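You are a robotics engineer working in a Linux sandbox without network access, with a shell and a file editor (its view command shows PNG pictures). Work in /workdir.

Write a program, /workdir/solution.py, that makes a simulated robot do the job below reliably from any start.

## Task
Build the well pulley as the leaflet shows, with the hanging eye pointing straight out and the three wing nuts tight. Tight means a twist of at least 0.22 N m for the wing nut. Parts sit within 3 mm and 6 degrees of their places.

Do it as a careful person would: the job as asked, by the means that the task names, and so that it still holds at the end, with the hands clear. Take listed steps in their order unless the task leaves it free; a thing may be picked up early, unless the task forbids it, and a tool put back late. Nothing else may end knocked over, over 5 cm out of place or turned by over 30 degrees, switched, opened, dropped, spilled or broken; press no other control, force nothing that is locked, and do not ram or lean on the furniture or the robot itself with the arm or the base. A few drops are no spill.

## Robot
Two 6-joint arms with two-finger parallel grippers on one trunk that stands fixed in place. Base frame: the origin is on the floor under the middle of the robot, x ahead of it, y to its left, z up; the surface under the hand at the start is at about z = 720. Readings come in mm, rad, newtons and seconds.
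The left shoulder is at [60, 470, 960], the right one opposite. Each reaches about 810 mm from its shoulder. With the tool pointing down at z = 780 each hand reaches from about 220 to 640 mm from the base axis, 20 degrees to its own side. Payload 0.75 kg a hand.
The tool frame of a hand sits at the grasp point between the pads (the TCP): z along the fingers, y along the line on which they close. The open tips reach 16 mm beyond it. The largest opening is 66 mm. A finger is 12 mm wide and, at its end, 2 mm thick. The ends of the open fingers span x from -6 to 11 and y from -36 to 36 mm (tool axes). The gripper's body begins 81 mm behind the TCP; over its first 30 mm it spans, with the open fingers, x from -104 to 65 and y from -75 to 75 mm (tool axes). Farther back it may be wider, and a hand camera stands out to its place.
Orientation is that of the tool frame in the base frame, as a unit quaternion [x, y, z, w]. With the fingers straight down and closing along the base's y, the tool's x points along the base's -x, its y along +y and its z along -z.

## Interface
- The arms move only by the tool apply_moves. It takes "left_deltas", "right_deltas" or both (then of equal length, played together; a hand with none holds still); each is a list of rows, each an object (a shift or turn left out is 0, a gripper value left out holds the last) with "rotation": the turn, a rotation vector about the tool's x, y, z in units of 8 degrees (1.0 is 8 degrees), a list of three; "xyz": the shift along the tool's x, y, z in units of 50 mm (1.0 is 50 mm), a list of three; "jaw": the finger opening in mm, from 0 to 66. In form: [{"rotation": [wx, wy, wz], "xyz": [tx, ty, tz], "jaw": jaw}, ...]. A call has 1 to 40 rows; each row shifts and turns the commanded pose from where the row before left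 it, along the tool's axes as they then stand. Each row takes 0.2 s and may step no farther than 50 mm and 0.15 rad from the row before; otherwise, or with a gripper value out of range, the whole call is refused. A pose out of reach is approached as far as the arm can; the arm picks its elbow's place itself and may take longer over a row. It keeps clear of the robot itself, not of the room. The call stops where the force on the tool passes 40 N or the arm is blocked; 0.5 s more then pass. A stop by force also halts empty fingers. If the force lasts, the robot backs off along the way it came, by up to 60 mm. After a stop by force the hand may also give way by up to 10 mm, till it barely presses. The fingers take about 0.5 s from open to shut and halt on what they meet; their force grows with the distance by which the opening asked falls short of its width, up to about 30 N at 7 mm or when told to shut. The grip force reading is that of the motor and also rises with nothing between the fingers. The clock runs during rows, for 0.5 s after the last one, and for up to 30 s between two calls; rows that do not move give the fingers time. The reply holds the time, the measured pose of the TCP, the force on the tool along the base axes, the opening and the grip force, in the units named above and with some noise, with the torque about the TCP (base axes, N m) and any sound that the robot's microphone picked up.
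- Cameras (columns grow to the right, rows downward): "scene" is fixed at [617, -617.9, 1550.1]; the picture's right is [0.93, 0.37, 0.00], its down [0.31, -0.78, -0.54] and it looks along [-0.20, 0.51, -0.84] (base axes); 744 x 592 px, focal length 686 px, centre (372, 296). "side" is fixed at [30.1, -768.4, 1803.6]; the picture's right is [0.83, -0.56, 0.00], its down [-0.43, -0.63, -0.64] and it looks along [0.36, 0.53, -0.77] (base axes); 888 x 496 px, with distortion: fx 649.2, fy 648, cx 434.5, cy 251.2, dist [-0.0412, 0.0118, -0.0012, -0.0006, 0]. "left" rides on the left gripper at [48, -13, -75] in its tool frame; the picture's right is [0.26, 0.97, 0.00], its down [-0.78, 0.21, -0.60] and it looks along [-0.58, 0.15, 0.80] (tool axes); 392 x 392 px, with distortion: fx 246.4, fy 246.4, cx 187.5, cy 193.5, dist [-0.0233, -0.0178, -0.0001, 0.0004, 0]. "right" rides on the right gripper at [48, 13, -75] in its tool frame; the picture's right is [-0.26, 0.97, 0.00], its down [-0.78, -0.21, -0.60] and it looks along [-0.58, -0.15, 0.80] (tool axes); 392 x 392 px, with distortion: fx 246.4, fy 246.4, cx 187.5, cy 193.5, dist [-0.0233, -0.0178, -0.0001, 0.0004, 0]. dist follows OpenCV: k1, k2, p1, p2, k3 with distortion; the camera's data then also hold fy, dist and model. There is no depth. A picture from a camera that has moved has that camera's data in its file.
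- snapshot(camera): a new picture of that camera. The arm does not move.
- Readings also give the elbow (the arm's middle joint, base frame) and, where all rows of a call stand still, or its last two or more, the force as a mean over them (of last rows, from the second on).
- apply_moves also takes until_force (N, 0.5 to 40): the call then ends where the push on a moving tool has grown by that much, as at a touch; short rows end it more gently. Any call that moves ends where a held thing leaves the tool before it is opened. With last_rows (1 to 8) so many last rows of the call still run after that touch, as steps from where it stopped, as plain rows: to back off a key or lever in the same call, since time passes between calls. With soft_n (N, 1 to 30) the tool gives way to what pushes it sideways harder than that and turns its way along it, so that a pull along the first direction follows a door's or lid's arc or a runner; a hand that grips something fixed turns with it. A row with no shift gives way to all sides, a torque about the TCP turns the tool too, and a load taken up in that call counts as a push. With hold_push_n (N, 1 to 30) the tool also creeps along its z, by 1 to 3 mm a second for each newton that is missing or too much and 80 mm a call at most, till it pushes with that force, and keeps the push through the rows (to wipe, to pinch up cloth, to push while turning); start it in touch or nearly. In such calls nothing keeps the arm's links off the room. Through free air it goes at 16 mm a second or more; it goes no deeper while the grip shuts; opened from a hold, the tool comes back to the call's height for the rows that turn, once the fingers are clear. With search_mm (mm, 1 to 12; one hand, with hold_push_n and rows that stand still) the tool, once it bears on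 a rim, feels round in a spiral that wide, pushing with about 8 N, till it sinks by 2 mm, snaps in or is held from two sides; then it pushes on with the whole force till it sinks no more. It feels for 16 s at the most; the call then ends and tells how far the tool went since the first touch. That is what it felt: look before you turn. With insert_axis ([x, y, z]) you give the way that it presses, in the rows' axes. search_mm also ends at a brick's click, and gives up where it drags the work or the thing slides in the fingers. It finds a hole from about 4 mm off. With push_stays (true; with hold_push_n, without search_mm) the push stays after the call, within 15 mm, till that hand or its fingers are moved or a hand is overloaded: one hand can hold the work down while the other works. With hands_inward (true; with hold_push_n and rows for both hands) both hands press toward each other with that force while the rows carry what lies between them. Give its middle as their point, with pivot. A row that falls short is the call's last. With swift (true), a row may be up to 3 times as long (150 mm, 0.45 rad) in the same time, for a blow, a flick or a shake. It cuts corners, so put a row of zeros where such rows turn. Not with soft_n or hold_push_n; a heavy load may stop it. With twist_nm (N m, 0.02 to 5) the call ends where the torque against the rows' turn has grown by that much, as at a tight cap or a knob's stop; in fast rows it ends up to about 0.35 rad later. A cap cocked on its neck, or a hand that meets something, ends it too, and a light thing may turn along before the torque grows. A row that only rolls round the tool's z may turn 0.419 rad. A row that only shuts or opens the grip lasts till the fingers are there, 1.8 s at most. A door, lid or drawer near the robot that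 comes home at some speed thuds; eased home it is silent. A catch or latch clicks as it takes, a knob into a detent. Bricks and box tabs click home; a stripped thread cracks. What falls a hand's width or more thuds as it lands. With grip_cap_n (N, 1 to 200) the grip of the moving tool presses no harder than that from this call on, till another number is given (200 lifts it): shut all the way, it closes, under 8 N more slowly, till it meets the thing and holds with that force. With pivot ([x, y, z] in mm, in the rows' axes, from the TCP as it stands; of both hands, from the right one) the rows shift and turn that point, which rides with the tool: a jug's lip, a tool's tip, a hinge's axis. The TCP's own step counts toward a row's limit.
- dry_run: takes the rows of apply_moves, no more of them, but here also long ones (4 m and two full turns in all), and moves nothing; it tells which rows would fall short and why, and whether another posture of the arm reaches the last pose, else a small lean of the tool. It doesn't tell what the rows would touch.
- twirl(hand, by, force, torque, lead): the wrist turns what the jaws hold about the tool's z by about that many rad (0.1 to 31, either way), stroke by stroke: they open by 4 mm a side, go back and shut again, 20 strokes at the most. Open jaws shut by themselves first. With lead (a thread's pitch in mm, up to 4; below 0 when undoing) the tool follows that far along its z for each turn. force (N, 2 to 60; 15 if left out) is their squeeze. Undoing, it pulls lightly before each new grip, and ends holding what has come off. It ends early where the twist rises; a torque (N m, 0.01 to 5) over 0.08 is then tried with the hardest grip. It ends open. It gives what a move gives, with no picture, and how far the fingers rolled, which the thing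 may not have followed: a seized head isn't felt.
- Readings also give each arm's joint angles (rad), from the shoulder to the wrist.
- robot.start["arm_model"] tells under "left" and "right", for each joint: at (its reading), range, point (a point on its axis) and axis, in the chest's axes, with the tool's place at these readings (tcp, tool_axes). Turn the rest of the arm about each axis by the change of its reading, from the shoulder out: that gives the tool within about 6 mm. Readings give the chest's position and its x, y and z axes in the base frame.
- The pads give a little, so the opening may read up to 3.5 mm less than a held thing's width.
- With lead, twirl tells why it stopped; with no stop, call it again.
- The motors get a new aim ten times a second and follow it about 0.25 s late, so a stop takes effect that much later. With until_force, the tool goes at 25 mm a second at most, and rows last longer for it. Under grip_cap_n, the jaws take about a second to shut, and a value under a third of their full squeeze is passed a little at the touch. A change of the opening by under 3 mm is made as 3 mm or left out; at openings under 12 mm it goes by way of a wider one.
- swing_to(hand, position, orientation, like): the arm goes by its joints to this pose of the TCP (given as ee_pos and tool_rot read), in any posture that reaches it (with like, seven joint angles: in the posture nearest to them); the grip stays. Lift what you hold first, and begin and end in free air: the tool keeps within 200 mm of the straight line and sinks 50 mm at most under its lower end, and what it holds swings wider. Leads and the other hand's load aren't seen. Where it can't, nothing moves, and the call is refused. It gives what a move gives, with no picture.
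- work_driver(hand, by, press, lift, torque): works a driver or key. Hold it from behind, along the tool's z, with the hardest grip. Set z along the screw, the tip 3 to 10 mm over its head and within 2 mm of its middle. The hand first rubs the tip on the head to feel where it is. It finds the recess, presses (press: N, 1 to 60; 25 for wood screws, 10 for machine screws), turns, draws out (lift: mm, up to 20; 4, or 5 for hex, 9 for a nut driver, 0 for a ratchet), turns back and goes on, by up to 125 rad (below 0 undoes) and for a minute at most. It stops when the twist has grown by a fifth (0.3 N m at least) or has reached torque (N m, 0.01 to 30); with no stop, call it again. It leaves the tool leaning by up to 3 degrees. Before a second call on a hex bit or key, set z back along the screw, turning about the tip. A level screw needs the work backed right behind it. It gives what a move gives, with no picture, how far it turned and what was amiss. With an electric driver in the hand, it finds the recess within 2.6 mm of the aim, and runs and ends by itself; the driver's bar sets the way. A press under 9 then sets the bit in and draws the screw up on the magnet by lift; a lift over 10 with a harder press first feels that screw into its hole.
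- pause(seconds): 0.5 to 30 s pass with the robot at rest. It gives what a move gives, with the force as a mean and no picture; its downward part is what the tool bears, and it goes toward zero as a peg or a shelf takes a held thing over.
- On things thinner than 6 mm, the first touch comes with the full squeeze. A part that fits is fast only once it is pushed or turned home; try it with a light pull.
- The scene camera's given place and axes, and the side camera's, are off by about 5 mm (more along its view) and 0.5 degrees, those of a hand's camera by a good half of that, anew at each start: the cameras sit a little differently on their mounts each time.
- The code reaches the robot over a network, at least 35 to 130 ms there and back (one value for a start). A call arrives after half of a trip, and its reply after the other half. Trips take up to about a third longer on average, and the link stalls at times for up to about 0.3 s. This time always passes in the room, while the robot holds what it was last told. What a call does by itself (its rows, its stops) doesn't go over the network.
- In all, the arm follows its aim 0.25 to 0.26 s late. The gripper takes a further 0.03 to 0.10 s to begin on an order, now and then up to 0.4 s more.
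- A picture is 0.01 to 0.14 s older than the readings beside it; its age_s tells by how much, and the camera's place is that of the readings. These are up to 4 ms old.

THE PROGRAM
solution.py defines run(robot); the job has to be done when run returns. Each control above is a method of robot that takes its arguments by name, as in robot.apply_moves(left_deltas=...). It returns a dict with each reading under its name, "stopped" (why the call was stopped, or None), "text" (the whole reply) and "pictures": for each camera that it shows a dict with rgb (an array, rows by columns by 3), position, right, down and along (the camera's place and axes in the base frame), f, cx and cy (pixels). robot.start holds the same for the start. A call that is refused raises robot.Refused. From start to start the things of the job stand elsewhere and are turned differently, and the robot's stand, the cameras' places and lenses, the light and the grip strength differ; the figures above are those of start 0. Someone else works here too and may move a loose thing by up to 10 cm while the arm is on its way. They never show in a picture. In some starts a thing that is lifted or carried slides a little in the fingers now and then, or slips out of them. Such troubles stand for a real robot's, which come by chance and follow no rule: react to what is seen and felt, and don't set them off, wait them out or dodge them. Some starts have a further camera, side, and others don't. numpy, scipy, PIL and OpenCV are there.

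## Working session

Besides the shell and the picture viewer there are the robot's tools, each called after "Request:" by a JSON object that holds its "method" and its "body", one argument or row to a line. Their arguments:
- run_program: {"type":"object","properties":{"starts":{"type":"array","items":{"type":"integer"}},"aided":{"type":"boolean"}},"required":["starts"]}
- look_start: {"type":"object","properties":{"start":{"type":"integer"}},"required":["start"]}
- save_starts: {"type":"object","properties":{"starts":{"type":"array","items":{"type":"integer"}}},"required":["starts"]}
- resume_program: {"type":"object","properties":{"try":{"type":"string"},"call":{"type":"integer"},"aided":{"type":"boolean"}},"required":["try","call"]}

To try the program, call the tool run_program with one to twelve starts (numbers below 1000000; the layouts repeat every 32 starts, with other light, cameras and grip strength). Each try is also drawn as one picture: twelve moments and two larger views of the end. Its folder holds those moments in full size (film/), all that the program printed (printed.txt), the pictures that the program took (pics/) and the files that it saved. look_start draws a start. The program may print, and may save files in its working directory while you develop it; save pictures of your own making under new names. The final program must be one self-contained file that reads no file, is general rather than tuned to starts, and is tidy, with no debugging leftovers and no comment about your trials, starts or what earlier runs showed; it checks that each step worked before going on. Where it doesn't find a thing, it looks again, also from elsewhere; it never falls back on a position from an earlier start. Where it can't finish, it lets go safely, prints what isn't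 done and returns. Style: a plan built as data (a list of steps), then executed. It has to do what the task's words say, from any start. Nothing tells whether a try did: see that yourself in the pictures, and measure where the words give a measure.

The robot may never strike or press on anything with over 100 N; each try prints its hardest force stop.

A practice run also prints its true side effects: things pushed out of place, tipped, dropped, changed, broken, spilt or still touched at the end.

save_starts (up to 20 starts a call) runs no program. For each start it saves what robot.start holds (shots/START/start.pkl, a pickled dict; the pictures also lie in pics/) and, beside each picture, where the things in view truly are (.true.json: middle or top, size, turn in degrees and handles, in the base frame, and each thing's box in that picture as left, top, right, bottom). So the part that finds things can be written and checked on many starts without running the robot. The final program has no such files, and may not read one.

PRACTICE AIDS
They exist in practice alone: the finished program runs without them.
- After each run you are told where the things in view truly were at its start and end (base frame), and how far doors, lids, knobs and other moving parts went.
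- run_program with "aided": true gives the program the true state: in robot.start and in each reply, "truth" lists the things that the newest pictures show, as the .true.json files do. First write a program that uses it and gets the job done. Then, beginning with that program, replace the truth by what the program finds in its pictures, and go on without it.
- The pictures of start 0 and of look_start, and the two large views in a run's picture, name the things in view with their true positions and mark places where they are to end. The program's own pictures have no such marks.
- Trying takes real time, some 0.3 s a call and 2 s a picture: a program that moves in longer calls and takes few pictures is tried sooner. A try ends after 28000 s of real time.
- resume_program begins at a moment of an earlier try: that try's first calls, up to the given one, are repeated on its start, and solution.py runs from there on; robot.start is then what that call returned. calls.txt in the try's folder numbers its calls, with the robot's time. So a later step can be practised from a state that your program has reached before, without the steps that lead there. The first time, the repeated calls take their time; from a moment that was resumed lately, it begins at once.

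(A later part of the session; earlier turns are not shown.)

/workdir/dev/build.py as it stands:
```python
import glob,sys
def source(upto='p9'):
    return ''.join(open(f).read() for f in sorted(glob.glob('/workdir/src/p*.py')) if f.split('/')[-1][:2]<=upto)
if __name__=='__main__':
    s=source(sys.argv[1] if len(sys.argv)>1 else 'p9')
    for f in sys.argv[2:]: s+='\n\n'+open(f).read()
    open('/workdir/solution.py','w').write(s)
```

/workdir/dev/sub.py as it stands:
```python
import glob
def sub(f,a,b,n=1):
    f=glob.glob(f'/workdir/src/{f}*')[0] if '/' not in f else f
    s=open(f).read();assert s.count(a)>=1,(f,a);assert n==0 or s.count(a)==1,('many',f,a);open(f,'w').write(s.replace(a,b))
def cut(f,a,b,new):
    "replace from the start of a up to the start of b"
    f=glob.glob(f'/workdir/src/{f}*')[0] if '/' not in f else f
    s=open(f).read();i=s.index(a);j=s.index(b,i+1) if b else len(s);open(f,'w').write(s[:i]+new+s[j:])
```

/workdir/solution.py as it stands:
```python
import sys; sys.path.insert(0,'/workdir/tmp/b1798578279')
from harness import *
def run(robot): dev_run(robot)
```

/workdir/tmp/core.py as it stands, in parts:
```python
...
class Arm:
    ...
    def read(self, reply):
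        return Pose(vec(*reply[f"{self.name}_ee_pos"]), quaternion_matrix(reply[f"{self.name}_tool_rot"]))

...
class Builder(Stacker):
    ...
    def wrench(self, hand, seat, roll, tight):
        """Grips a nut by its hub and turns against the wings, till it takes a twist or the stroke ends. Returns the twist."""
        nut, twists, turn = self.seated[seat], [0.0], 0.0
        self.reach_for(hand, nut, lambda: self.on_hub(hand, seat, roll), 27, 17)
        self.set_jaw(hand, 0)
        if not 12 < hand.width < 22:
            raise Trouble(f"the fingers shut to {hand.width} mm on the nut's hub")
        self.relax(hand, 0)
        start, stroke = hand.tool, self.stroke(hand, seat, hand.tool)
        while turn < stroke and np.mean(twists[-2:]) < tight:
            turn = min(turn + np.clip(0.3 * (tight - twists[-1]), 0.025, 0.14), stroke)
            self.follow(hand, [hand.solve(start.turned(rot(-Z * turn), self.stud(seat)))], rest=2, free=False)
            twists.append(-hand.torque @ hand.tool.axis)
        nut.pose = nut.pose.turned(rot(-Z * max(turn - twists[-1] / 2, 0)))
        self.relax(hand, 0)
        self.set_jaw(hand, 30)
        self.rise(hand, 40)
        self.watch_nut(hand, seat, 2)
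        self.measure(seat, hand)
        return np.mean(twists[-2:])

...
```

```bash
cd /workdir; cat src/p7*.py
```

```text
KINDS = ["mat", "parts board", "wheel board", "leaflet", "studded strap", "drilled strap", "wheel", "eye", "washer",
         "washer", "bush", "sleeve", "nut", "nut", "nut"]
HOMES = {"mat": KINDS[4:5], "wheel board": KINDS[5:7], "parts board": KINDS[7:]}
# Places from which the left hand surveys the table (the right one mirrors them): x, y, yaw and tilt in degrees.
RASTERS = [[(410, 430, -10, -5), (440, 290, 30, -5), (320, 270, -20, -5), (320, 110, 10, -5), (440, 120, -30, -5),
            (390, 150, -25, 22)],
           [(310, 430, 20, -5), (450, 380, -50, -10), (380, 250, 0, 10), (450, 190, 50, -10), (340, 40, -10, 5),
            (420, 60, 0, 22)]]
WORK_AREA = vec(250, -540), vec(690, 520)
LOW_LEVELS, HIGH_LEVELS = (1, 8, 16), (25, 35, 47)
LARGE = ("studded strap", "drilled strap", "wheel")
FLAT = vec(1.5, 1.5, 0.1, 0.1, 0.1, 1.5)     # how free a thing is in its shifts and turns while it rests
PLAIN = 0.12        # the merit from which a sighting counts


class Scout(Rig):
    """Moves the hands about the room and finds the things in it."""

    def __init__(self, robot):
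        super().__init__(robot, KINDS)
        self.mat, self.parts_board, self.wheel_board, self.leaflet, self.base = self.tracker.things[:5]
        self.shunned = []
        self.places = [Z * 0]     # where parts have been seen for sure
        self.refuted = []         # and where a closer look has shown none
        self.overviews = 0
        self.helper = None        # a hand that keeps its place while the other one works

    def other(self, hand):
        return self.left if hand is self.right else self.right

    def all(self, kind):
        return [thing for thing in self.tracker.things if thing.kind == kind]

    def held(self, hand):
        return next((thing for thing in self.tracker.known() if thing.holder is hand), None)

    def with_parts(self, thing):
        return [thing] + [part for part in self.tracker.known() if part.holder is thing]

    def support(self, thing):
        """How much of the outline of a thing and the parts on it the last pictures bore out, as far as they showed it."""
        parts = self.with_parts(thing)
        return (1 + sum(part.shown * part.support for part in parts)) / (1 + sum(part.shown for part in parts))

    def refit(self, views, thing, doubts, good=0.45):
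        """Fits pictures with ever more doubt about a thing till the fit is good, and keeps the best. Returns its support."""
        before, fits = self.tracker.state(), []
        for doubt in doubts:
            self.tracker.restore(before)
            self.tracker.doubt(thing, doubt)
            self.tracker.update(views)
            fits.append((self.support(thing) - 0.04 * len(fits), self.tracker.state()))
            if self.support(thing) > good:
                break
        self.tracker.restore(max(fits, key=lambda fit: fit[0])[1])
        return self.support(thing)

    def others(self, but):
        """The known things, but for one and what it carries."""
        return [thing for thing in self.tracker.known() if but is None or but not in (thing, thing.holder)]

    def room(self, *without):
        """The known things. Beyond them to both sides, the table is taken to be cluttered."""
        pairs = [(thing.shape, self.where(thing)) for thing in self.tracker.known()
                 if not isinstance(thing.holder, Hand) and thing not in without]
        pairs.append((SHAPES["stand"], flat(Z * TABLE)))
        if self.helper:
            tool = self.helper.tool
            pairs += [(BODY, tool)] + [(shape, tool @ flat(Y * side * self.helper.width / 2)) for side, shape in FINGERS.items()]
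        for side, board in ((1, self.wheel_board), (-1, self.parts_board)):
            if board.pose is not None:
                edge = max(side * board.pose.p[1] + 90, *(side * place[1] for place in self.places)) + 110
                pairs.append((SHAPES["clutter"], flat((board.pose.p[0] + 200, side * edge, TABLE), np.pi * (side < 0))))
        return Room(pairs, self.shunned)

    # Moving about

    def go(self, hand, q, jaw=None):
        thing = self.held(hand)
        # At full reach the shoulder barely lifts the studded strap, so that is carried low and slowly.
        care = {"clearance": 4, "pace": 8} if thing is self.base else {}
        self.follow(hand, plan_way(hand, self.room(), q, thing and (thing.shape, thing.pose), **care), jaw)

    def park(self, hand):
        home = vec(0.25 if hand is self.right else -0.25, -0.25, 2.0, 0, 1.35, 0)
        if np.abs(hand.q - home).max() > 0.15:
            self.go(hand, home)

    def travel(self, hand, tool, jaw=None):
        """Takes a hand to a pose in free air or to a little short of it, with the other one out of the way unless it helps."""
        if not self.helper:
            self.park(self.other(hand))
        postures = (hand.solve(tool.shifted(-level(heading(tool.p - hand.shoulder)) * short)) for short in range(0, 13, 3))
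        q = next(filter(hand.reaches, postures), None)
        try:
            if q is None:
                raise Trouble(f"the {hand.name} hand cannot reach {tool.p.round()}")
            self.go(hand, q, jaw)
        except Trouble:
            self.shunned.append(tool)
            raise

    def rise(self, hand, height):
        """Lifts a hand straight up, and draws it in where the arm would come out straight."""
        goal = hand.tool.shifted(Z * height)
        for _ in range(12):
            if hand.reaches(hand.solve(goal)):
                break
            goal = goal.shifted(-Z * height / 20 - 2 * level(hand.q[0]))
        self.straight(hand, goal, 6)
        if hand.tool.p[2] < goal.p[2] - 8:
            self.straight(hand, goal, 6)

    # Finding

    def look_at(self, points, distance, but=None, hands=None):
        """Pictures of some points, each from another side; they also correct what is known of the other things."""
        views, sights = [], []
        for point in points:
            hand, tool, sight = plan_look(hands or self.hands.values(), self.room(but), point, distance, sights[-2:])
            if hand is not None:
                self.travel(hand, tool, None if self.held(hand) else 66)
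                views.append(self.look(hand, self.others(but)))
                sights.append(sight)
        return views

    def look_over(self, centre, but=None):
        """Pictures of the table about a place, each time from other sides."""
        middle, turn = vec(*centre[:2], TABLE + 10), 0.6 * self.overviews
        self.overviews += 1
        return self.look_at([middle + 100 * level(turn + angle * DEG) for angle in (-135, -45, 45, 135)] + [middle], 215, but)

    def raster(self, number):
        views = []
        for hand, side in ((self.left, 1), (self.right, -1)):
            for x, y, yaw, tilt in RASTERS[number % len(RASTERS)]:
                self.travel(hand, Pose(vec(x, side * y, 930), hand_axes(side * yaw * DEG, tilt * DEG)), 66)
                views.append(self.view(hand))
        return views

    def search(self, views, low, high, cell, but=None, on_top=False):
        """A search that passes over the known things; on_top, it also takes in what lies on the large parts."""
        grounds = [thing.pose.out(thing.shape.solids[0]) for thing in self.tracker.known() if thing.kind in GROUNDS]
        search = Search(views, low, high, cell, grounds=grounds, lit=but is not None and but.dark)
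        for thing in self.others(but):
            if on_top and thing.kind in LARGE:
                search.taken.append((thing.shape, self.where(thing)))
            elif thing.kind not in GROUNDS and not isinstance(thing.holder, Hand):
                search.cover(thing.shape, self.where(thing))
        return search

    def find_grounds(self, views):
        """Finds the boards, which calibrate the arms, and then the leaflet and the mat."""
        def accept(thing, sighting, least, doubt):
            if sighting.merit < least:
                raise Trouble(f"the {thing.kind} is not to be seen")
            self.tracker.put(thing, sighting.pose, vec(doubt, doubt, 0.1, 0.001, 0.001, doubt / 180))

        def fit(thing, hand, least, rough=False):
            self.tracker.update([view for view in views if view.name == hand.name], [thing], rough)
            if thing.support < least:
                raise Trouble(f"the pictures do not agree on where the {thing.kind} is")

        search = Search(views, *WORK_AREA, 4, 60)
        for board, hand, span in ((self.parts_board, self.right, (-500, -50)), (self.wheel_board, self.left, (50, 500))):
            accept(board, search.find_ground(board.kind, *span), 0.3, 20)
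            fit(board, hand, 0.6, rough=True)
        self.tracker.update(views, [])
        accept(self.leaflet, find_leaflet(views), 0.7, 0)
        search = Search(views, *WORK_AREA, 4, 60)
        search.cover(self.leaflet.shape, self.leaflet.pose)
        accept(self.mat, search.find_ground("mat", -200, 200), 0.3, 8)
        for hand in (self.right, self.left):
            fit(self.mat, hand, 0.5)
        self.tracker.update(views, [])
        accept(self.leaflet, find_leaflet(views), 0.7, 0)

    def adopt(self, thing, pose, views, freedom=1):
        """Starts to track a thing that has been sighted. A small one that seems about to stand on the ground does so."""
        spread, view = vec(1, 1, 1, *[1.2 / thing.shape.radius] * 3), min(views, key=lambda view: norm(view.pose.p - pose.p))
        if thing.shape.radius < 30 and min(pose.tilt, np.pi - pose.tilt * (thing.kind != "nut")) < 22 * DEG:
            top = pose.out(Z * thing.shape.corners[:, 2].max() * (pose.axis[2] > 0))
            pose, spread[3:5] = pose.turned(swing(pose.axis, Z * np.sign(pose.axis[2])), top), 0.015
            corners = pose.out(thing.shape.corners)
            foot = corners[corners[:, 2] < corners[:, 2].min() + 1]
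            rise = min(self.room(thing).height(foot) - foot[:, 2], key=abs)
            if abs(rise) < 8:
                pose, spread[2] = pose.shifted((top - view.pose.p) * rise / (top - view.pose.p)[2]), 0.3
        if thing is self.base:
            pose = pose @ flat(Z * 0, np.pi * (pose.yaw > 0))
            if self.on_mat(pose):
                pose, spread[2:5] = flat((*pose.p[:2], TABLE + 5), pose.yaw), (0.1, 0.001, 0.001)
        self.tracker.put(thing, pose, spread * freedom, seen_by=view)

    def on_mat(self, pose):
        ends = self.mat.pose.into(pose.out(np.outer((-PITCH, PITCH), X)))
        return bool(np.all(np.abs(ends[:, :2]) < (132, 75)) and pose.tilt < 3 * DEG and pose.p[2] < TABLE + 8.5)

    def find_parts(self, things, views, low, high, levels=LOW_LEVELS):
        """Searches pictures for those of some things that are missing."""
        search = self.search(views, low, high, 1.5)
        for kind in dict.fromkeys(thing.kind for thing in things):
            missing = [thing for thing in things if thing.kind == kind and thing.pose is None]
            for sighting in search.sightings(kind, 2 * len(missing) + 3, levels) if missing else []:
                if missing and sighting.merit > PLAIN and not overlaps(kind, sighting.pose, search.taken):
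                    self.adopt(missing.pop(), sighting.pose, views)
                    search.cover(SHAPES[kind], sighting.pose)
                    self.places.append(sighting.pose.p)

    def survey(self):
        """Finds the mat, the boards, the leaflet and the parts about them."""
        for number in range(3):
            views = self.raster(number)
            saved = self.tracker.state()
            try:
                self.find_grounds(views)
                break
            except Trouble:
                self.tracker.restore(saved)
                if number == 2:
                    raise
        for home, kinds in HOMES.items():
            centre, things = self.all(home)[0].pose.p, [thing for thing in self.tracker.things if thing.kind in kinds]
            near = views + (self.look_over(centre) if home == "parts board" else [])
            self.tracker.update(views, [])
            self.find_parts(things, near, centre - (165, 165, 0), centre + (165, 165, 0))
            for thing in things:
                thing.lost_at = centre
        for thing in self.tracker.things:
            # A part that is still missing is looked for again when its turn comes.
            with suppress(Trouble):
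                if thing.pose is None:
                    self.locate(thing)

    def lose(self, thing):
        thing.lost_at = self.where(thing).out(thing.shape.centre)
        thing.pose = thing.holder = None

    def inspect(self, thing):
        """Looks closely where a loose thing is thought to be, and takes its pose anew. False if it isn't there."""
        expected, centre, radius = thing.pose, thing.pose.out(thing.shape.centre), thing.shape.radius
        lowest = thing.pose.out(thing.shape.corners)[:, 2].min() - TABLE
        on_top = any(other.shape.distance(self.where(other).into(centre[None]))[0] < min(radius, 25)
                     for other in self.others(thing) if other.kind in LARGE)
        views, dim = [], thing.dark and self.mat.shape.distance(self.mat.pose.into(vec(*centre[:2], TABLE)[None]))[0] < 5
        for count in (2, 1):
            views += self.look_at([centre] * (len(views) + count), 130 + radius, thing)[len(views):]
            if not views:
                break
            search = self.search(views, centre - 23, centre + 23, 0.75 if radius < 30 else 1.5, thing, on_top)
            found = search.sightings(thing.kind, 4, [max(lowest + change, 0) for change in (-4, 1)], leaning=True)
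            found = [sighting for sighting in found[:2] + [search.refine(thing.kind, expected)] if sighting.merit > 0.7 * PLAIN]
            # Black on the mat shows so faintly that it has to be taken to rest there.
            resting = search.sightings(thing.kind, 5, [5], freedom=FLAT) if dim else []
            before, fits = self.tracker.state(), []
            for sighting, freedom, margin in ([(each, 1, 0.1 if each.merit > PLAIN else 0.3) for each in found]
                                              + [(each, FLAT, 0.17) for each in resting]):
                self.adopt(thing, sighting.pose, views, freedom)
                self.tracker.update(views, [thing])
                if thing.support > thing.least_support + margin:
                    fits.append((thing.support + sighting.merit, self.tracker.state()))
                self.tracker.restore(before)
            if fits:
                self.tracker.restore(max(fits, key=lambda fit: fit[0])[1])
                self.places.append(thing.pose.p)
                return True
        self.lose(thing)
        return False

    def candidates(self, thing, views, area, last):
        """Sightings of a missing thing: the plain ones as they are found, and then the best of the faint ones."""
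        def promise(sighting):
            place = sighting.pose.out(thing.shape.centre)
            remote = norm(place - last) > 220 and all(ground.shape.distance(ground.pose.into(place[None]))[0] > 80
                                                      for ground in (self.mat, self.parts_board, self.wheel_board))
            return sighting.merit - 0.4 * PLAIN * sum(norm(place - other) < 12 for other in self.refuted) - remote

        faint = []
        for levels, on_top in ((LOW_LEVELS, False), (HIGH_LEVELS, True), (LOW_LEVELS, True)):
            found = sorted(self.search(views, *area, 1.5, thing, on_top).sightings(thing.kind, 9, levels), key=promise)
            for _ in range(2):
                if found and promise(found[-1]) > PLAIN:
                    yield found.pop()
            faint += found
        for _ in range(3):
            faint.sort(key=promise)
            if faint and promise(faint[-1]) > 0.3 * PLAIN:
                yield faint.pop()

    def locate(self, thing):
        """Makes sure where a loose thing is: where it was last seen, near there or anywhere on the table."""
        if thing.pose is not None and self.inspect(thing):
            return
        last = thing.lost_at
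        for number in range(3):
            views = self.raster(number) if number else self.look_over(last)
            for sighting in self.candidates(thing, views, WORK_AREA if number else (last - 165, last + 165), last):
                self.adopt(thing, sighting.pose, views)
                if self.inspect(thing):
                    return
                self.refuted.append(sighting.pose.out(thing.shape.centre))
        thing.lost_at = last
        raise Trouble(f"the {thing.kind} is nowhere to be seen")
```

```bash
cd /workdir; cat src/p9a*.py
```

```text
# ------------------------------------------------------------------------------------------------------ building

@dataclass(frozen=True)
class Seat:
    """Where a part belongs, in the studded strap's axes: along it, and over its foot."""
    kind: str
    along: float
    height: float

    def pose(self, height=None, yaw=0.0):
        return flat((self.along, 0, self.height if height is None else height), yaw)

    @property
    def reached(self):
        """The height to which the part slips by itself; a nut stops where its thread bears."""
        return STUD_TOP - 4 if self.kind == "nut" else self.height


LOW_WASHER, BUSH, WHEEL, HIGH_WASHER = Seat("washer", 0, 4), Seat("bush", 0, 8), Seat("wheel", 0, 8), Seat("washer", 0, 35)
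SLEEVE, EYE, TOP_STRAP = Seat("sleeve", -PITCH, 4), Seat("eye", PITCH, 4), Seat("drilled strap", 0, 39)
NUTS = EYE_NUT, WHEEL_NUT, SLEEVE_NUT = [Seat("nut", along, 43) for along in (PITCH, 0, -PITCH)]
SLANTS = {"nut": (12, 24, 30), "bush": (8,), "sleeve": (8,)}     # degrees from which a part that can lie rights itself
SEATED = vec(0.4, 0.4, 0.4, 0.01, 0.01, 0.03)     # the doubt about a part on a stud
HOPS = [level(2.4 * i) * radius for i, radius in enumerate((0, 0, 0.7, 0.7, 0.7, 1.3, 1.3, 1.3, 1.3, 2, 2, 2, 2))]


def stands(thing):
    return (thing.pose.axis[2] if thing.kind == "nut" else abs(thing.pose.axis[2])) > 0.8


class Stacker(Handler):
    """Puts the parts on the studs."""

    def __init__(self, robot):
        super().__init__(robot)
        self.seated = {}

    def stud(self, seat, height=STUD_TOP):
        return self.base.pose.out(seat.pose(height).p)

    # The studded strap

    def building_costs(self, poses):
        """How awkward it is to build with the studded strap at each of some poses; infinite where it has no room."""
        studs = np.array([seat.pose(STUD_TOP).p for seat in NUTS]) @ poses.R.transpose(0, 2, 1) + poses.p[:, None]
        left, right = (least_tilts(hand, studs) / DEG for hand in self.hands.values())
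        pulley = np.vstack([self.base.shape.cloud[::5]] + [seat.pose().out(SHAPES[seat.kind].cloud[::5]) for seat in (WHEEL, EYE)])
        points = pulley @ poses.R.transpose(0, 2, 1) + poses.p[:, None]
        free = np.all([(points[..., 2] - self.room(self.base).height(points + level(a) * 8)).min(1) > -1.5
                       for a in np.arange(4) * np.pi / 2], 0)
        turned = np.abs(np.arctan2(poses.R[:, 0, 0], -poses.R[:, 1, 0])) / DEG
        # The right hand brings the small parts; the left one has to bring the large ones to the middle.
        bringing = 0.3 * right.max(1) + 0.2 * left[:, 1] + 2 * np.maximum(left[:, 1] - 30, 0)
        return np.where(free, np.minimum(left, right).max(1) + bringing + 0.1 * turned, np.inf)

    def lay_out(self):
        """Sees that the studded strap lies flat on the mat, where both hands reach its studs."""
        places = [flat((x, y, 5), turn * DEG) for x in range(-48, 49, 8) for y in range(-58, 11, 17) for turn in range(-18, 19, 6)]
        places = stack([place for place in places if np.all(np.abs(place.out(np.outer((-PITCH, PITCH), X))[:, :2]) < (125, 60))])
        for _ in range(3):
            self.locate(self.base)
            poses = self.mat.pose @ places
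            costs = self.building_costs(poses)
            if self.on_mat(self.base.pose) and self.building_costs(self.base.pose[None])[0] <= costs.min() + 8:
                return
            goals = Goals(poses, (costs - costs.min()) / 4, 1.5)
            plan = self.plan(self.base, goals)
            if plan is None:
                raise Trouble("no grip takes the studded strap to the mat")
            self.take(self.base, plan, 12)
            self.set_down(plan.hand, self.base, goals, 12)
        raise Trouble("the studded strap does not stay where it is laid")

    # Bringing a part to its stud

    def seat_goals(self, seat):
        spins = {"eye": SPINS[:1], "drilled strap": SPINS[::12]}.get(seat.kind, SPINS)
        fall = {"washer": 8, "bush": 32, "sleeve": 34, "nut": 0}.get(seat.kind, 3)
        poses = self.base.pose @ seat.pose(seat.reached) @ spins
        return Goals(poses, np.zeros(len(spins.p)), fall)

    def rearrange(self, thing, seat, lying):
        """Moves a part to a free place from which it is easier to fit, upright if one grip can do that well.

        False if no grip moves it.
        """
        hands, spots = self.hands.values(), self.spots_for(thing)
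        reach = np.min([least_tilts(hand, spots) ** 2 + (least_tilts(hand, self.stud(seat)) / 0.7) ** 4 for hand in hands], 0)
        # A part that is let go at a slant rights itself.
        slants = {0: 0} | {sign * tilt: tilt / 20 for tilt in SLANTS.get(thing.kind, ()) for sign in (1, -1)}
        upright = goals_at(spots, thing.kind, slants)
        upright.costs += np.repeat(2 * reach, len(slants) * len(SPINS.p))
        goals, plan = upright, self.plan(thing, upright, 16.0)
        if lying and (plan is None or plan.cost > 5):
            turned = goals_at(spots, thing.kind, {117: 2.0, 88: 2.5} if thing.kind == "nut" else {90: 2.0})
            turned.costs += onward_costs(hands, self.room(thing), thing.kind, turned.poses, upright)
            better = self.plan(thing, turned, plan.cost if plan else 22.0)
            goals, plan = (turned, better) if better else (goals, plan)
        if plan:
            self.take(thing, plan)
            self.set_down(plan.hand, thing, goals)
        return plan is not None

    def choose(self, seat):
        """The loose part to fit next. One that is close to the pulley may be in the way, and comes first."""
        def rank(thing):
            place, tilt, near = (thing.lost_at, np.pi, 90) if thing.pose is None else (thing.pose.p, thing.pose.tilt, 45)
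            in_the_way = self.base.shape.distance(self.base.pose.into(place[None]))[0] < near
            return thing.tries + (-2.5 if in_the_way else tilt / 4)

        thing = min((thing for thing in self.all(seat.kind) if thing.holder is None), key=rank)
        thing.tries += 1
        return thing

    def fetch(self, thing, seat):
        """Takes a loose part so that it can go on to its stud; returns the hand."""
        for moves in range(4):
            lying = thing.kind in SLANTS and not stands(thing)
            plan = self.plan(thing, self.seat_goals(seat), 2.5 + moves if lying else 7 + 5 * moves)
            if plan or moves == 3 or not self.rearrange(thing, seat, lying):
                break
            self.locate(thing)
        plan = plan or self.plan(thing, self.seat_goals(seat), 16.0)
        if plan is None:
            self.nudge(thing)
            raise Trouble(f"no grip takes the {thing.kind} to its stud")
        self.take(thing, plan)
        return plan.hand

    def put_on(self, hand, thing, seat):
        """Lowers a held part over its stud, and lets it go at its seat or as near to it as the hand can come."""
        leave = plan_leaving(hand, self.room(), self.held_grip(hand, thing), self.seat_goals(seat))
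        if leave is None:
            raise Trouble(f"the hand cannot bring the {thing.kind} to its stud as it holds it")

        def tool(height):
            goal = self.seat_goals(seat).poses[leave.index]
            return Pose(self.stud(seat, height), goal.R) @ thing.pose.inv()

        def foot():
            return self.base.pose.into(self.where(thing).p) - X * seat.along

        def watch():
            view = self.check_hold(hand, thing)
            if self.support(self.base) < 0.33 and self.refit([view], self.base, np.outer((2, 5), SHOVE)) < 0.4:
                raise Trouble("the studded strap is not where it was seen")

        def enter(gate, hops):
            for aside in hops:
                watch()
                self.settle(hand, tool(gate + 2.5).shifted(aside), thing.pose.p, (0.55, 1.2), 7)
                short = self.lower(hand, tool(gate - 6).shifted(aside), thing.pose.p, 2.5, slack)
                watch()
                if foot()[2] < gate - 2.4 and norm(foot()[:2]) < 4:
                    return True
                if short > 3 and seat is not TOP_STRAP and norm(foot()[:2]) < 4:
                    self.tracker.touch(thing, self.base, self.joints(), gate - 0.2)
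                self.rise(hand, 3.5 + max(gate + 2.5 - foot()[2], 2))
            return False

        def slide(height):
            """Lowers the part along the stud, which guides it; the hand turns no more."""
            self.lower(hand, hand.tool.shifted(self.stud(seat, height) - self.where(thing).p), thing.pose.p, 3.5, slack)

        slack = (0.25, 1.0, (0.3 if seat is TOP_STRAP else 0.8) * DEG)
        self.travel(hand, tool(STUD_TOP + 22))
        watch()
        self.straight(hand, tool(STUD_TOP + 8), 6)
        if not enter(STUD_TOP, HOPS):
            raise Trouble(f"the {thing.kind} does not go on to its stud")
        if seat is WHEEL:
            slide(HIGH_WASHER.height + 5)
            enter(HIGH_WASHER.height, HOPS[1:5])
        # A part that has swivelled in the fingers would jam on the stud, but slides down once it is let go.
        if seat.kind != "nut" and (self.where(thing).tilt < 7 * DEG or thing.shape.radius > 30):
            slide(seat.height + leave.rise)
        height = foot()[2]
        if seat is TOP_STRAP:
            self.shake(hand)
        self.let_go(hand, thing)
        self.expect_on(thing, seat)
        self.rise(hand, STUD_TOP + 28 - height)

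    def shake(self, hand):
        """Shakes the drilled strap between loose fingers, so that it drops off the shoulders under the threads."""
        star = np.repeat([sign * level(angle)[:2] for angle in vec(0, 90, 45, 135) * DEG for sign in (1, -1)] + [(0, 0)], 3, 0)
        self.relax(hand, 0)
        self.set_jaw(hand, 48)
        self.send(hand, hand.rows_for([hand.aim + vec(0.65 * u, 0, 0, 0, 1.5 * v, 0) * DEG for u, v in star]))
        self.tracker.doubt(self.base, 2 * SHOVE)

    def expect_on(self, thing, seat):
        self.tracker.put(thing, seat.pose(seat.reached, (self.base.pose.inv() @ self.where(thing)).yaw), SEATED, self.base)
        self.seated[seat] = thing

    # Checking and correcting what is on the studs

    def look_again(self):
        """Makes sure where the studded strap is, with what is on it."""
        if self.base.pose is not None:
            views = self.look_at([self.base.pose.p + Z * 25] * 2, 210, self.base)
            if self.refit(views, self.base, np.outer((2, 6, 12), SHOVE), 0.7) > 0.5:
                return
        if WHEEL in self.seated:
            self.find_by_wheel()
        elif self.mat.pose is not None:
            self.locate(self.base)

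    def find_by_wheel(self):
        """Finds the studded strap under the wheel, and how it is turned about that."""
        last = self.base.pose
        views = self.look_over(last.p, self.base)
        wheel = self.search(views, last.p - 130, last.p + 130, 1.5, self.base).sightings("wheel", 3, [5 + WHEEL.height])[0]
        place = np.r_[wheel.pose.out(SHAPES["wheel"].centre)[:2], last.p[2]]
        scenes = [(view, [(SHAPES["wheel"], wheel.pose)]) for view in views]
        pose = max((flat(place, last.yaw + turn * DEG) for turn in range(-70, 71, 2)),
                   key=lambda each: edge_share(scenes, self.base.shape, each))
        self.tracker.put(self.base, pose, (1, 1, 1, 0.01, 0.01, 0.02), seen_by=views[-1])
        if self.refit(views[-2:], self.base, np.outer((1, 4), SHOVE), 0.7) < 0.5:
            self.base.pose = last
            raise Trouble("the pulley is nowhere to be seen")

    def measure(self, seat, hand=None):
        """Finds how high on its stud a part is and how it is turned, in a picture from a hand or in two new ones.

        False if the pictures do not show it there.
        """
        def evidence(height, yaw):
            return edge_share(scenes, thing.shape, self.base.pose @ seat.pose(height, yaw))

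        thing = self.seated[seat]
        self.tracker.doubt(self.base, 1.5 * SHOVE)
        point = self.where(thing).out(thing.shape.centre)
        views = [self.look(hand, self.others(thing))] if hand else self.look_at([point] * 2, 130 + thing.shape.radius, thing)
        scenes = [(view, self.tracker.hiders(view, thing)) for view in views]
        height = expected = float(np.clip(thing.pose.p[2], seat.height, seat.reached))
        covered = TOP_STRAP in self.seated and seat.height < TOP_STRAP.height
        heights = [seat.height] if covered else [expected, *np.arange(seat.height, STUD_TOP + 1.5)]
        yaw, turns = thing.pose.yaw, {"eye": range(-90, 91, 2), "wheel": range(-45, 45, 4), "nut": range(-90, 90, 5)}.get(seat.kind)
        for _ in range(2 if turns else 1):
            yaw += DEG * max(turns or [0], key=lambda turn: evidence(height, yaw + turn * DEG) * (1 + 0.2 / (1 + (turn / 12) ** 2)))
            height = max(heights, key=lambda each: evidence(each, yaw) * (1.25 if each == expected else 1))
        self.tracker.put(thing, seat.pose(height, yaw), SEATED, self.base)
        self.tracker.update(views, [thing])
        return thing.support > 0.36

    def press_home(self, seat):
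        """Presses a part down its stud with the fingertips."""
        thing, hand = self.seated[seat], self.nearer_hand(self.stud(seat))
        length = thing.shape.corners[:, 2].max()
        top = max(thing.pose.p[2] + length, STUD_TOP) + 12
        tool = upright_tool(hand, self.stud(seat, top), self.base.pose.yaw, TIP, 0)
        self.travel(hand, tool, 22 if seat is WHEEL else 11)
        self.look(hand)
        for aside in HOPS[1:5]:
            goal = Pose(self.stud(seat, seat.height + length - 1) + aside - tool.R @ TIP, tool.R)
            if self.lower(hand, goal, Z * 16, 3.0) < 2.5:
                break
        self.rise(hand, top + 15 - seat.height - length)

    def foot_on_stud(self, thing, seat):
        """The height of the foot of a part that has been found on its stud; None if it is elsewhere."""
        half = thing.shape.corners[:, 2].max() / 2
        x, y, z = self.base.pose.into(thing.pose.out(Z * half))
        return z - half if stands(thing) and np.hypot(x - seat.along, y) < 3 and z - half < STUD_TOP - 2 else None

    def bring(self, thing, seat):
        """Takes a part to its stud and lets it go there; returns the hand."""
        hand = self.fetch(thing, seat)
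        try:
            self.put_on(hand, thing, seat)
        except Trouble:
            # A part that has slipped right over its stud is first looked for there.
            if not self.still_holds(hand) and norm((self.where(thing).p - self.stud(seat))[:2]) < 5:
                self.tracker.put(thing, self.base.pose @ seat.pose(seat.reached), ASTRAY)
            raise
        return hand

    def fit(self, seat):
        """Puts a part on its stud, and sees that it has gone down to its seat."""
        hand, highest = None, seat.reached + 2.2
        if seat not in self.seated:
            thing = self.choose(seat)
            self.locate(thing)
            foot = self.foot_on_stud(thing, seat)
            if foot is None:
                hand = self.bring(thing, seat)
            else:
                self.expect_on(thing, seat)
                if foot < highest:
                    return
        thing = self.seated[seat]
        if hand and self.measure(seat, hand) and thing.pose.p[2] < highest:
            return
        for _ in range(3):
            if not self.measure(seat):
                break
            if thing.pose.p[2] < highest:
                return
            self.press_home(seat)
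        del self.seated[seat]
        self.tracker.put(thing, self.where(thing), ASTRAY)
        raise Trouble(f"the {thing.kind} is not seen on its seat")

    def bed_strap(self):
        """Sees that both ends of the drilled strap have come right down, and shakes it again till they have."""
        strap = self.seated[TOP_STRAP]
        for shakes in range(4):
            views = self.look_at([self.stud(TOP_STRAP, 40)] * 2, 180, strap)
            self.tracker.doubt(strap, (0.7, 0.7, 1.5, 0.01, 0.012, 0.01))
            self.tracker.update(views)
            if strap.pose.out(np.outer((-PITCH, PITCH), X))[:, 2].max() < TOP_STRAP.height + 1.5 + 0.25 * shakes:
                return
            hand = self.nearer_hand(self.stud(TOP_STRAP))
            self.reach_for(hand, strap, lambda: upright_tool(hand, self.stud(TOP_STRAP, 42), self.base.pose.yaw, PAD, 0), 60, 20)
            self.shake(hand)
            self.set_jaw(hand, 60)
            self.rise(hand, 45)
        raise Trouble("the drilled strap stays on the shoulders of the studs")

    def aim_eye(self, within):
        """Turns the eye straight out to within some degrees, by closing the fingers on its ring where that should be."""
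        eye = self.seated[EYE]
        for pinches in range(12):
            if not self.measure(EYE):
                raise Trouble("the eye is not seen on its seat")
            if abs(eye.pose.yaw) < min(within + 1.2 * pinches, 4.5) * DEG:
                return
            yaw = eye.pose.yaw - np.clip(eye.pose.yaw, -9 * DEG, 9 * DEG)
            hand = self.nearer_hand(self.stud(EYE))

            def tool():
                ring = self.base.pose @ EYE.pose(yaw=yaw)
                return upright_tool(hand, ring.out(vec(EYE_REACH, 0, 17.5)), ring.yaw, PAD, 0)

            self.reach_for(hand, eye, tool, 66, 30)
            self.set_jaw(hand, 41)
            self.set_jaw(hand, 60)
            self.rise(hand, 50)
            eye.pose = EYE.pose(eye.pose.p[2], yaw)
        raise Trouble("the eye does not stay straight")
```

```bash
cd /workdir/dev; python3 - <<'E'
from sub import *
sub('p9b',"""            turn = min(turn + np.clip(0.3 * (tight - twists[-1]), 0.025, 0.14), stroke)
""","""            turn = min(turn + np.clip(0.3 * (tight - twists[-1]), 0.025, 0.14 if twists[-1] < 0.3 else 0.09), stroke)
""")
E
cd /workdir; python3 dev/build.py; python3 - <<'E'
import ast,re,collections
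s=open('/workdir/solution.py').read();t=ast.parse(s)
words=collections.Counter(re.findall(r'[A-Za-z_][A-Za-z_0-9]*',s))
names=set()
for n in ast.walk(t):
    if isinstance(n,(ast.FunctionDef,ast.ClassDef)): names.add(n.name)
    if isinstance(n,ast.Name) and isinstance(n.ctx,ast.Store): names.add(n.id)
    if isinstance(n,ast.Attribute) and isinstance(n.ctx,ast.Store): names.add(n.attr)
    if isinstance(n,ast.alias): names.add(n.asname or n.name)
print('used once:',sorted(n for n in names if words[n]<2))
# attributes that are stored but never loaded
loads={n.attr for n in ast.walk(t) if isinstance(n,ast.Attribute) and isinstance(n.ctx,ast.Load)}
print('stored only:',sorted({n.attr for n in ast.walk(t) if isinstance(n,ast.Attribute) and isinstance(n.ctx,ast.Store)}-loads))
# unused parameters and locals
for f in ast.walk(t):
    if isinstance(f,ast.FunctionDef):
        used={n.id for n in ast.walk(f) if isinstance(n,ast.Name) and isinstance(n.ctx,ast.Load)}
        st={n.id for n in ast.walk(f) if isinstance(n,ast.Name) and isinstance(n.ctx,ast.Store)}|{a.arg for a in f.args.args}
        u=st-used-{'self','_'}
        if u: print(f.name,u)
print(len(s.splitlines()),max(map(len,s.splitlines())))
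print([w for w in ('open(','truth','pickle','json','sleep','sys.') if w in s])
E
python3 solution.py; echo rc $?
```

```text
used once: ['__getitem__', '__matmul__']
stored only: []
2819 134
[]
rc 0
```

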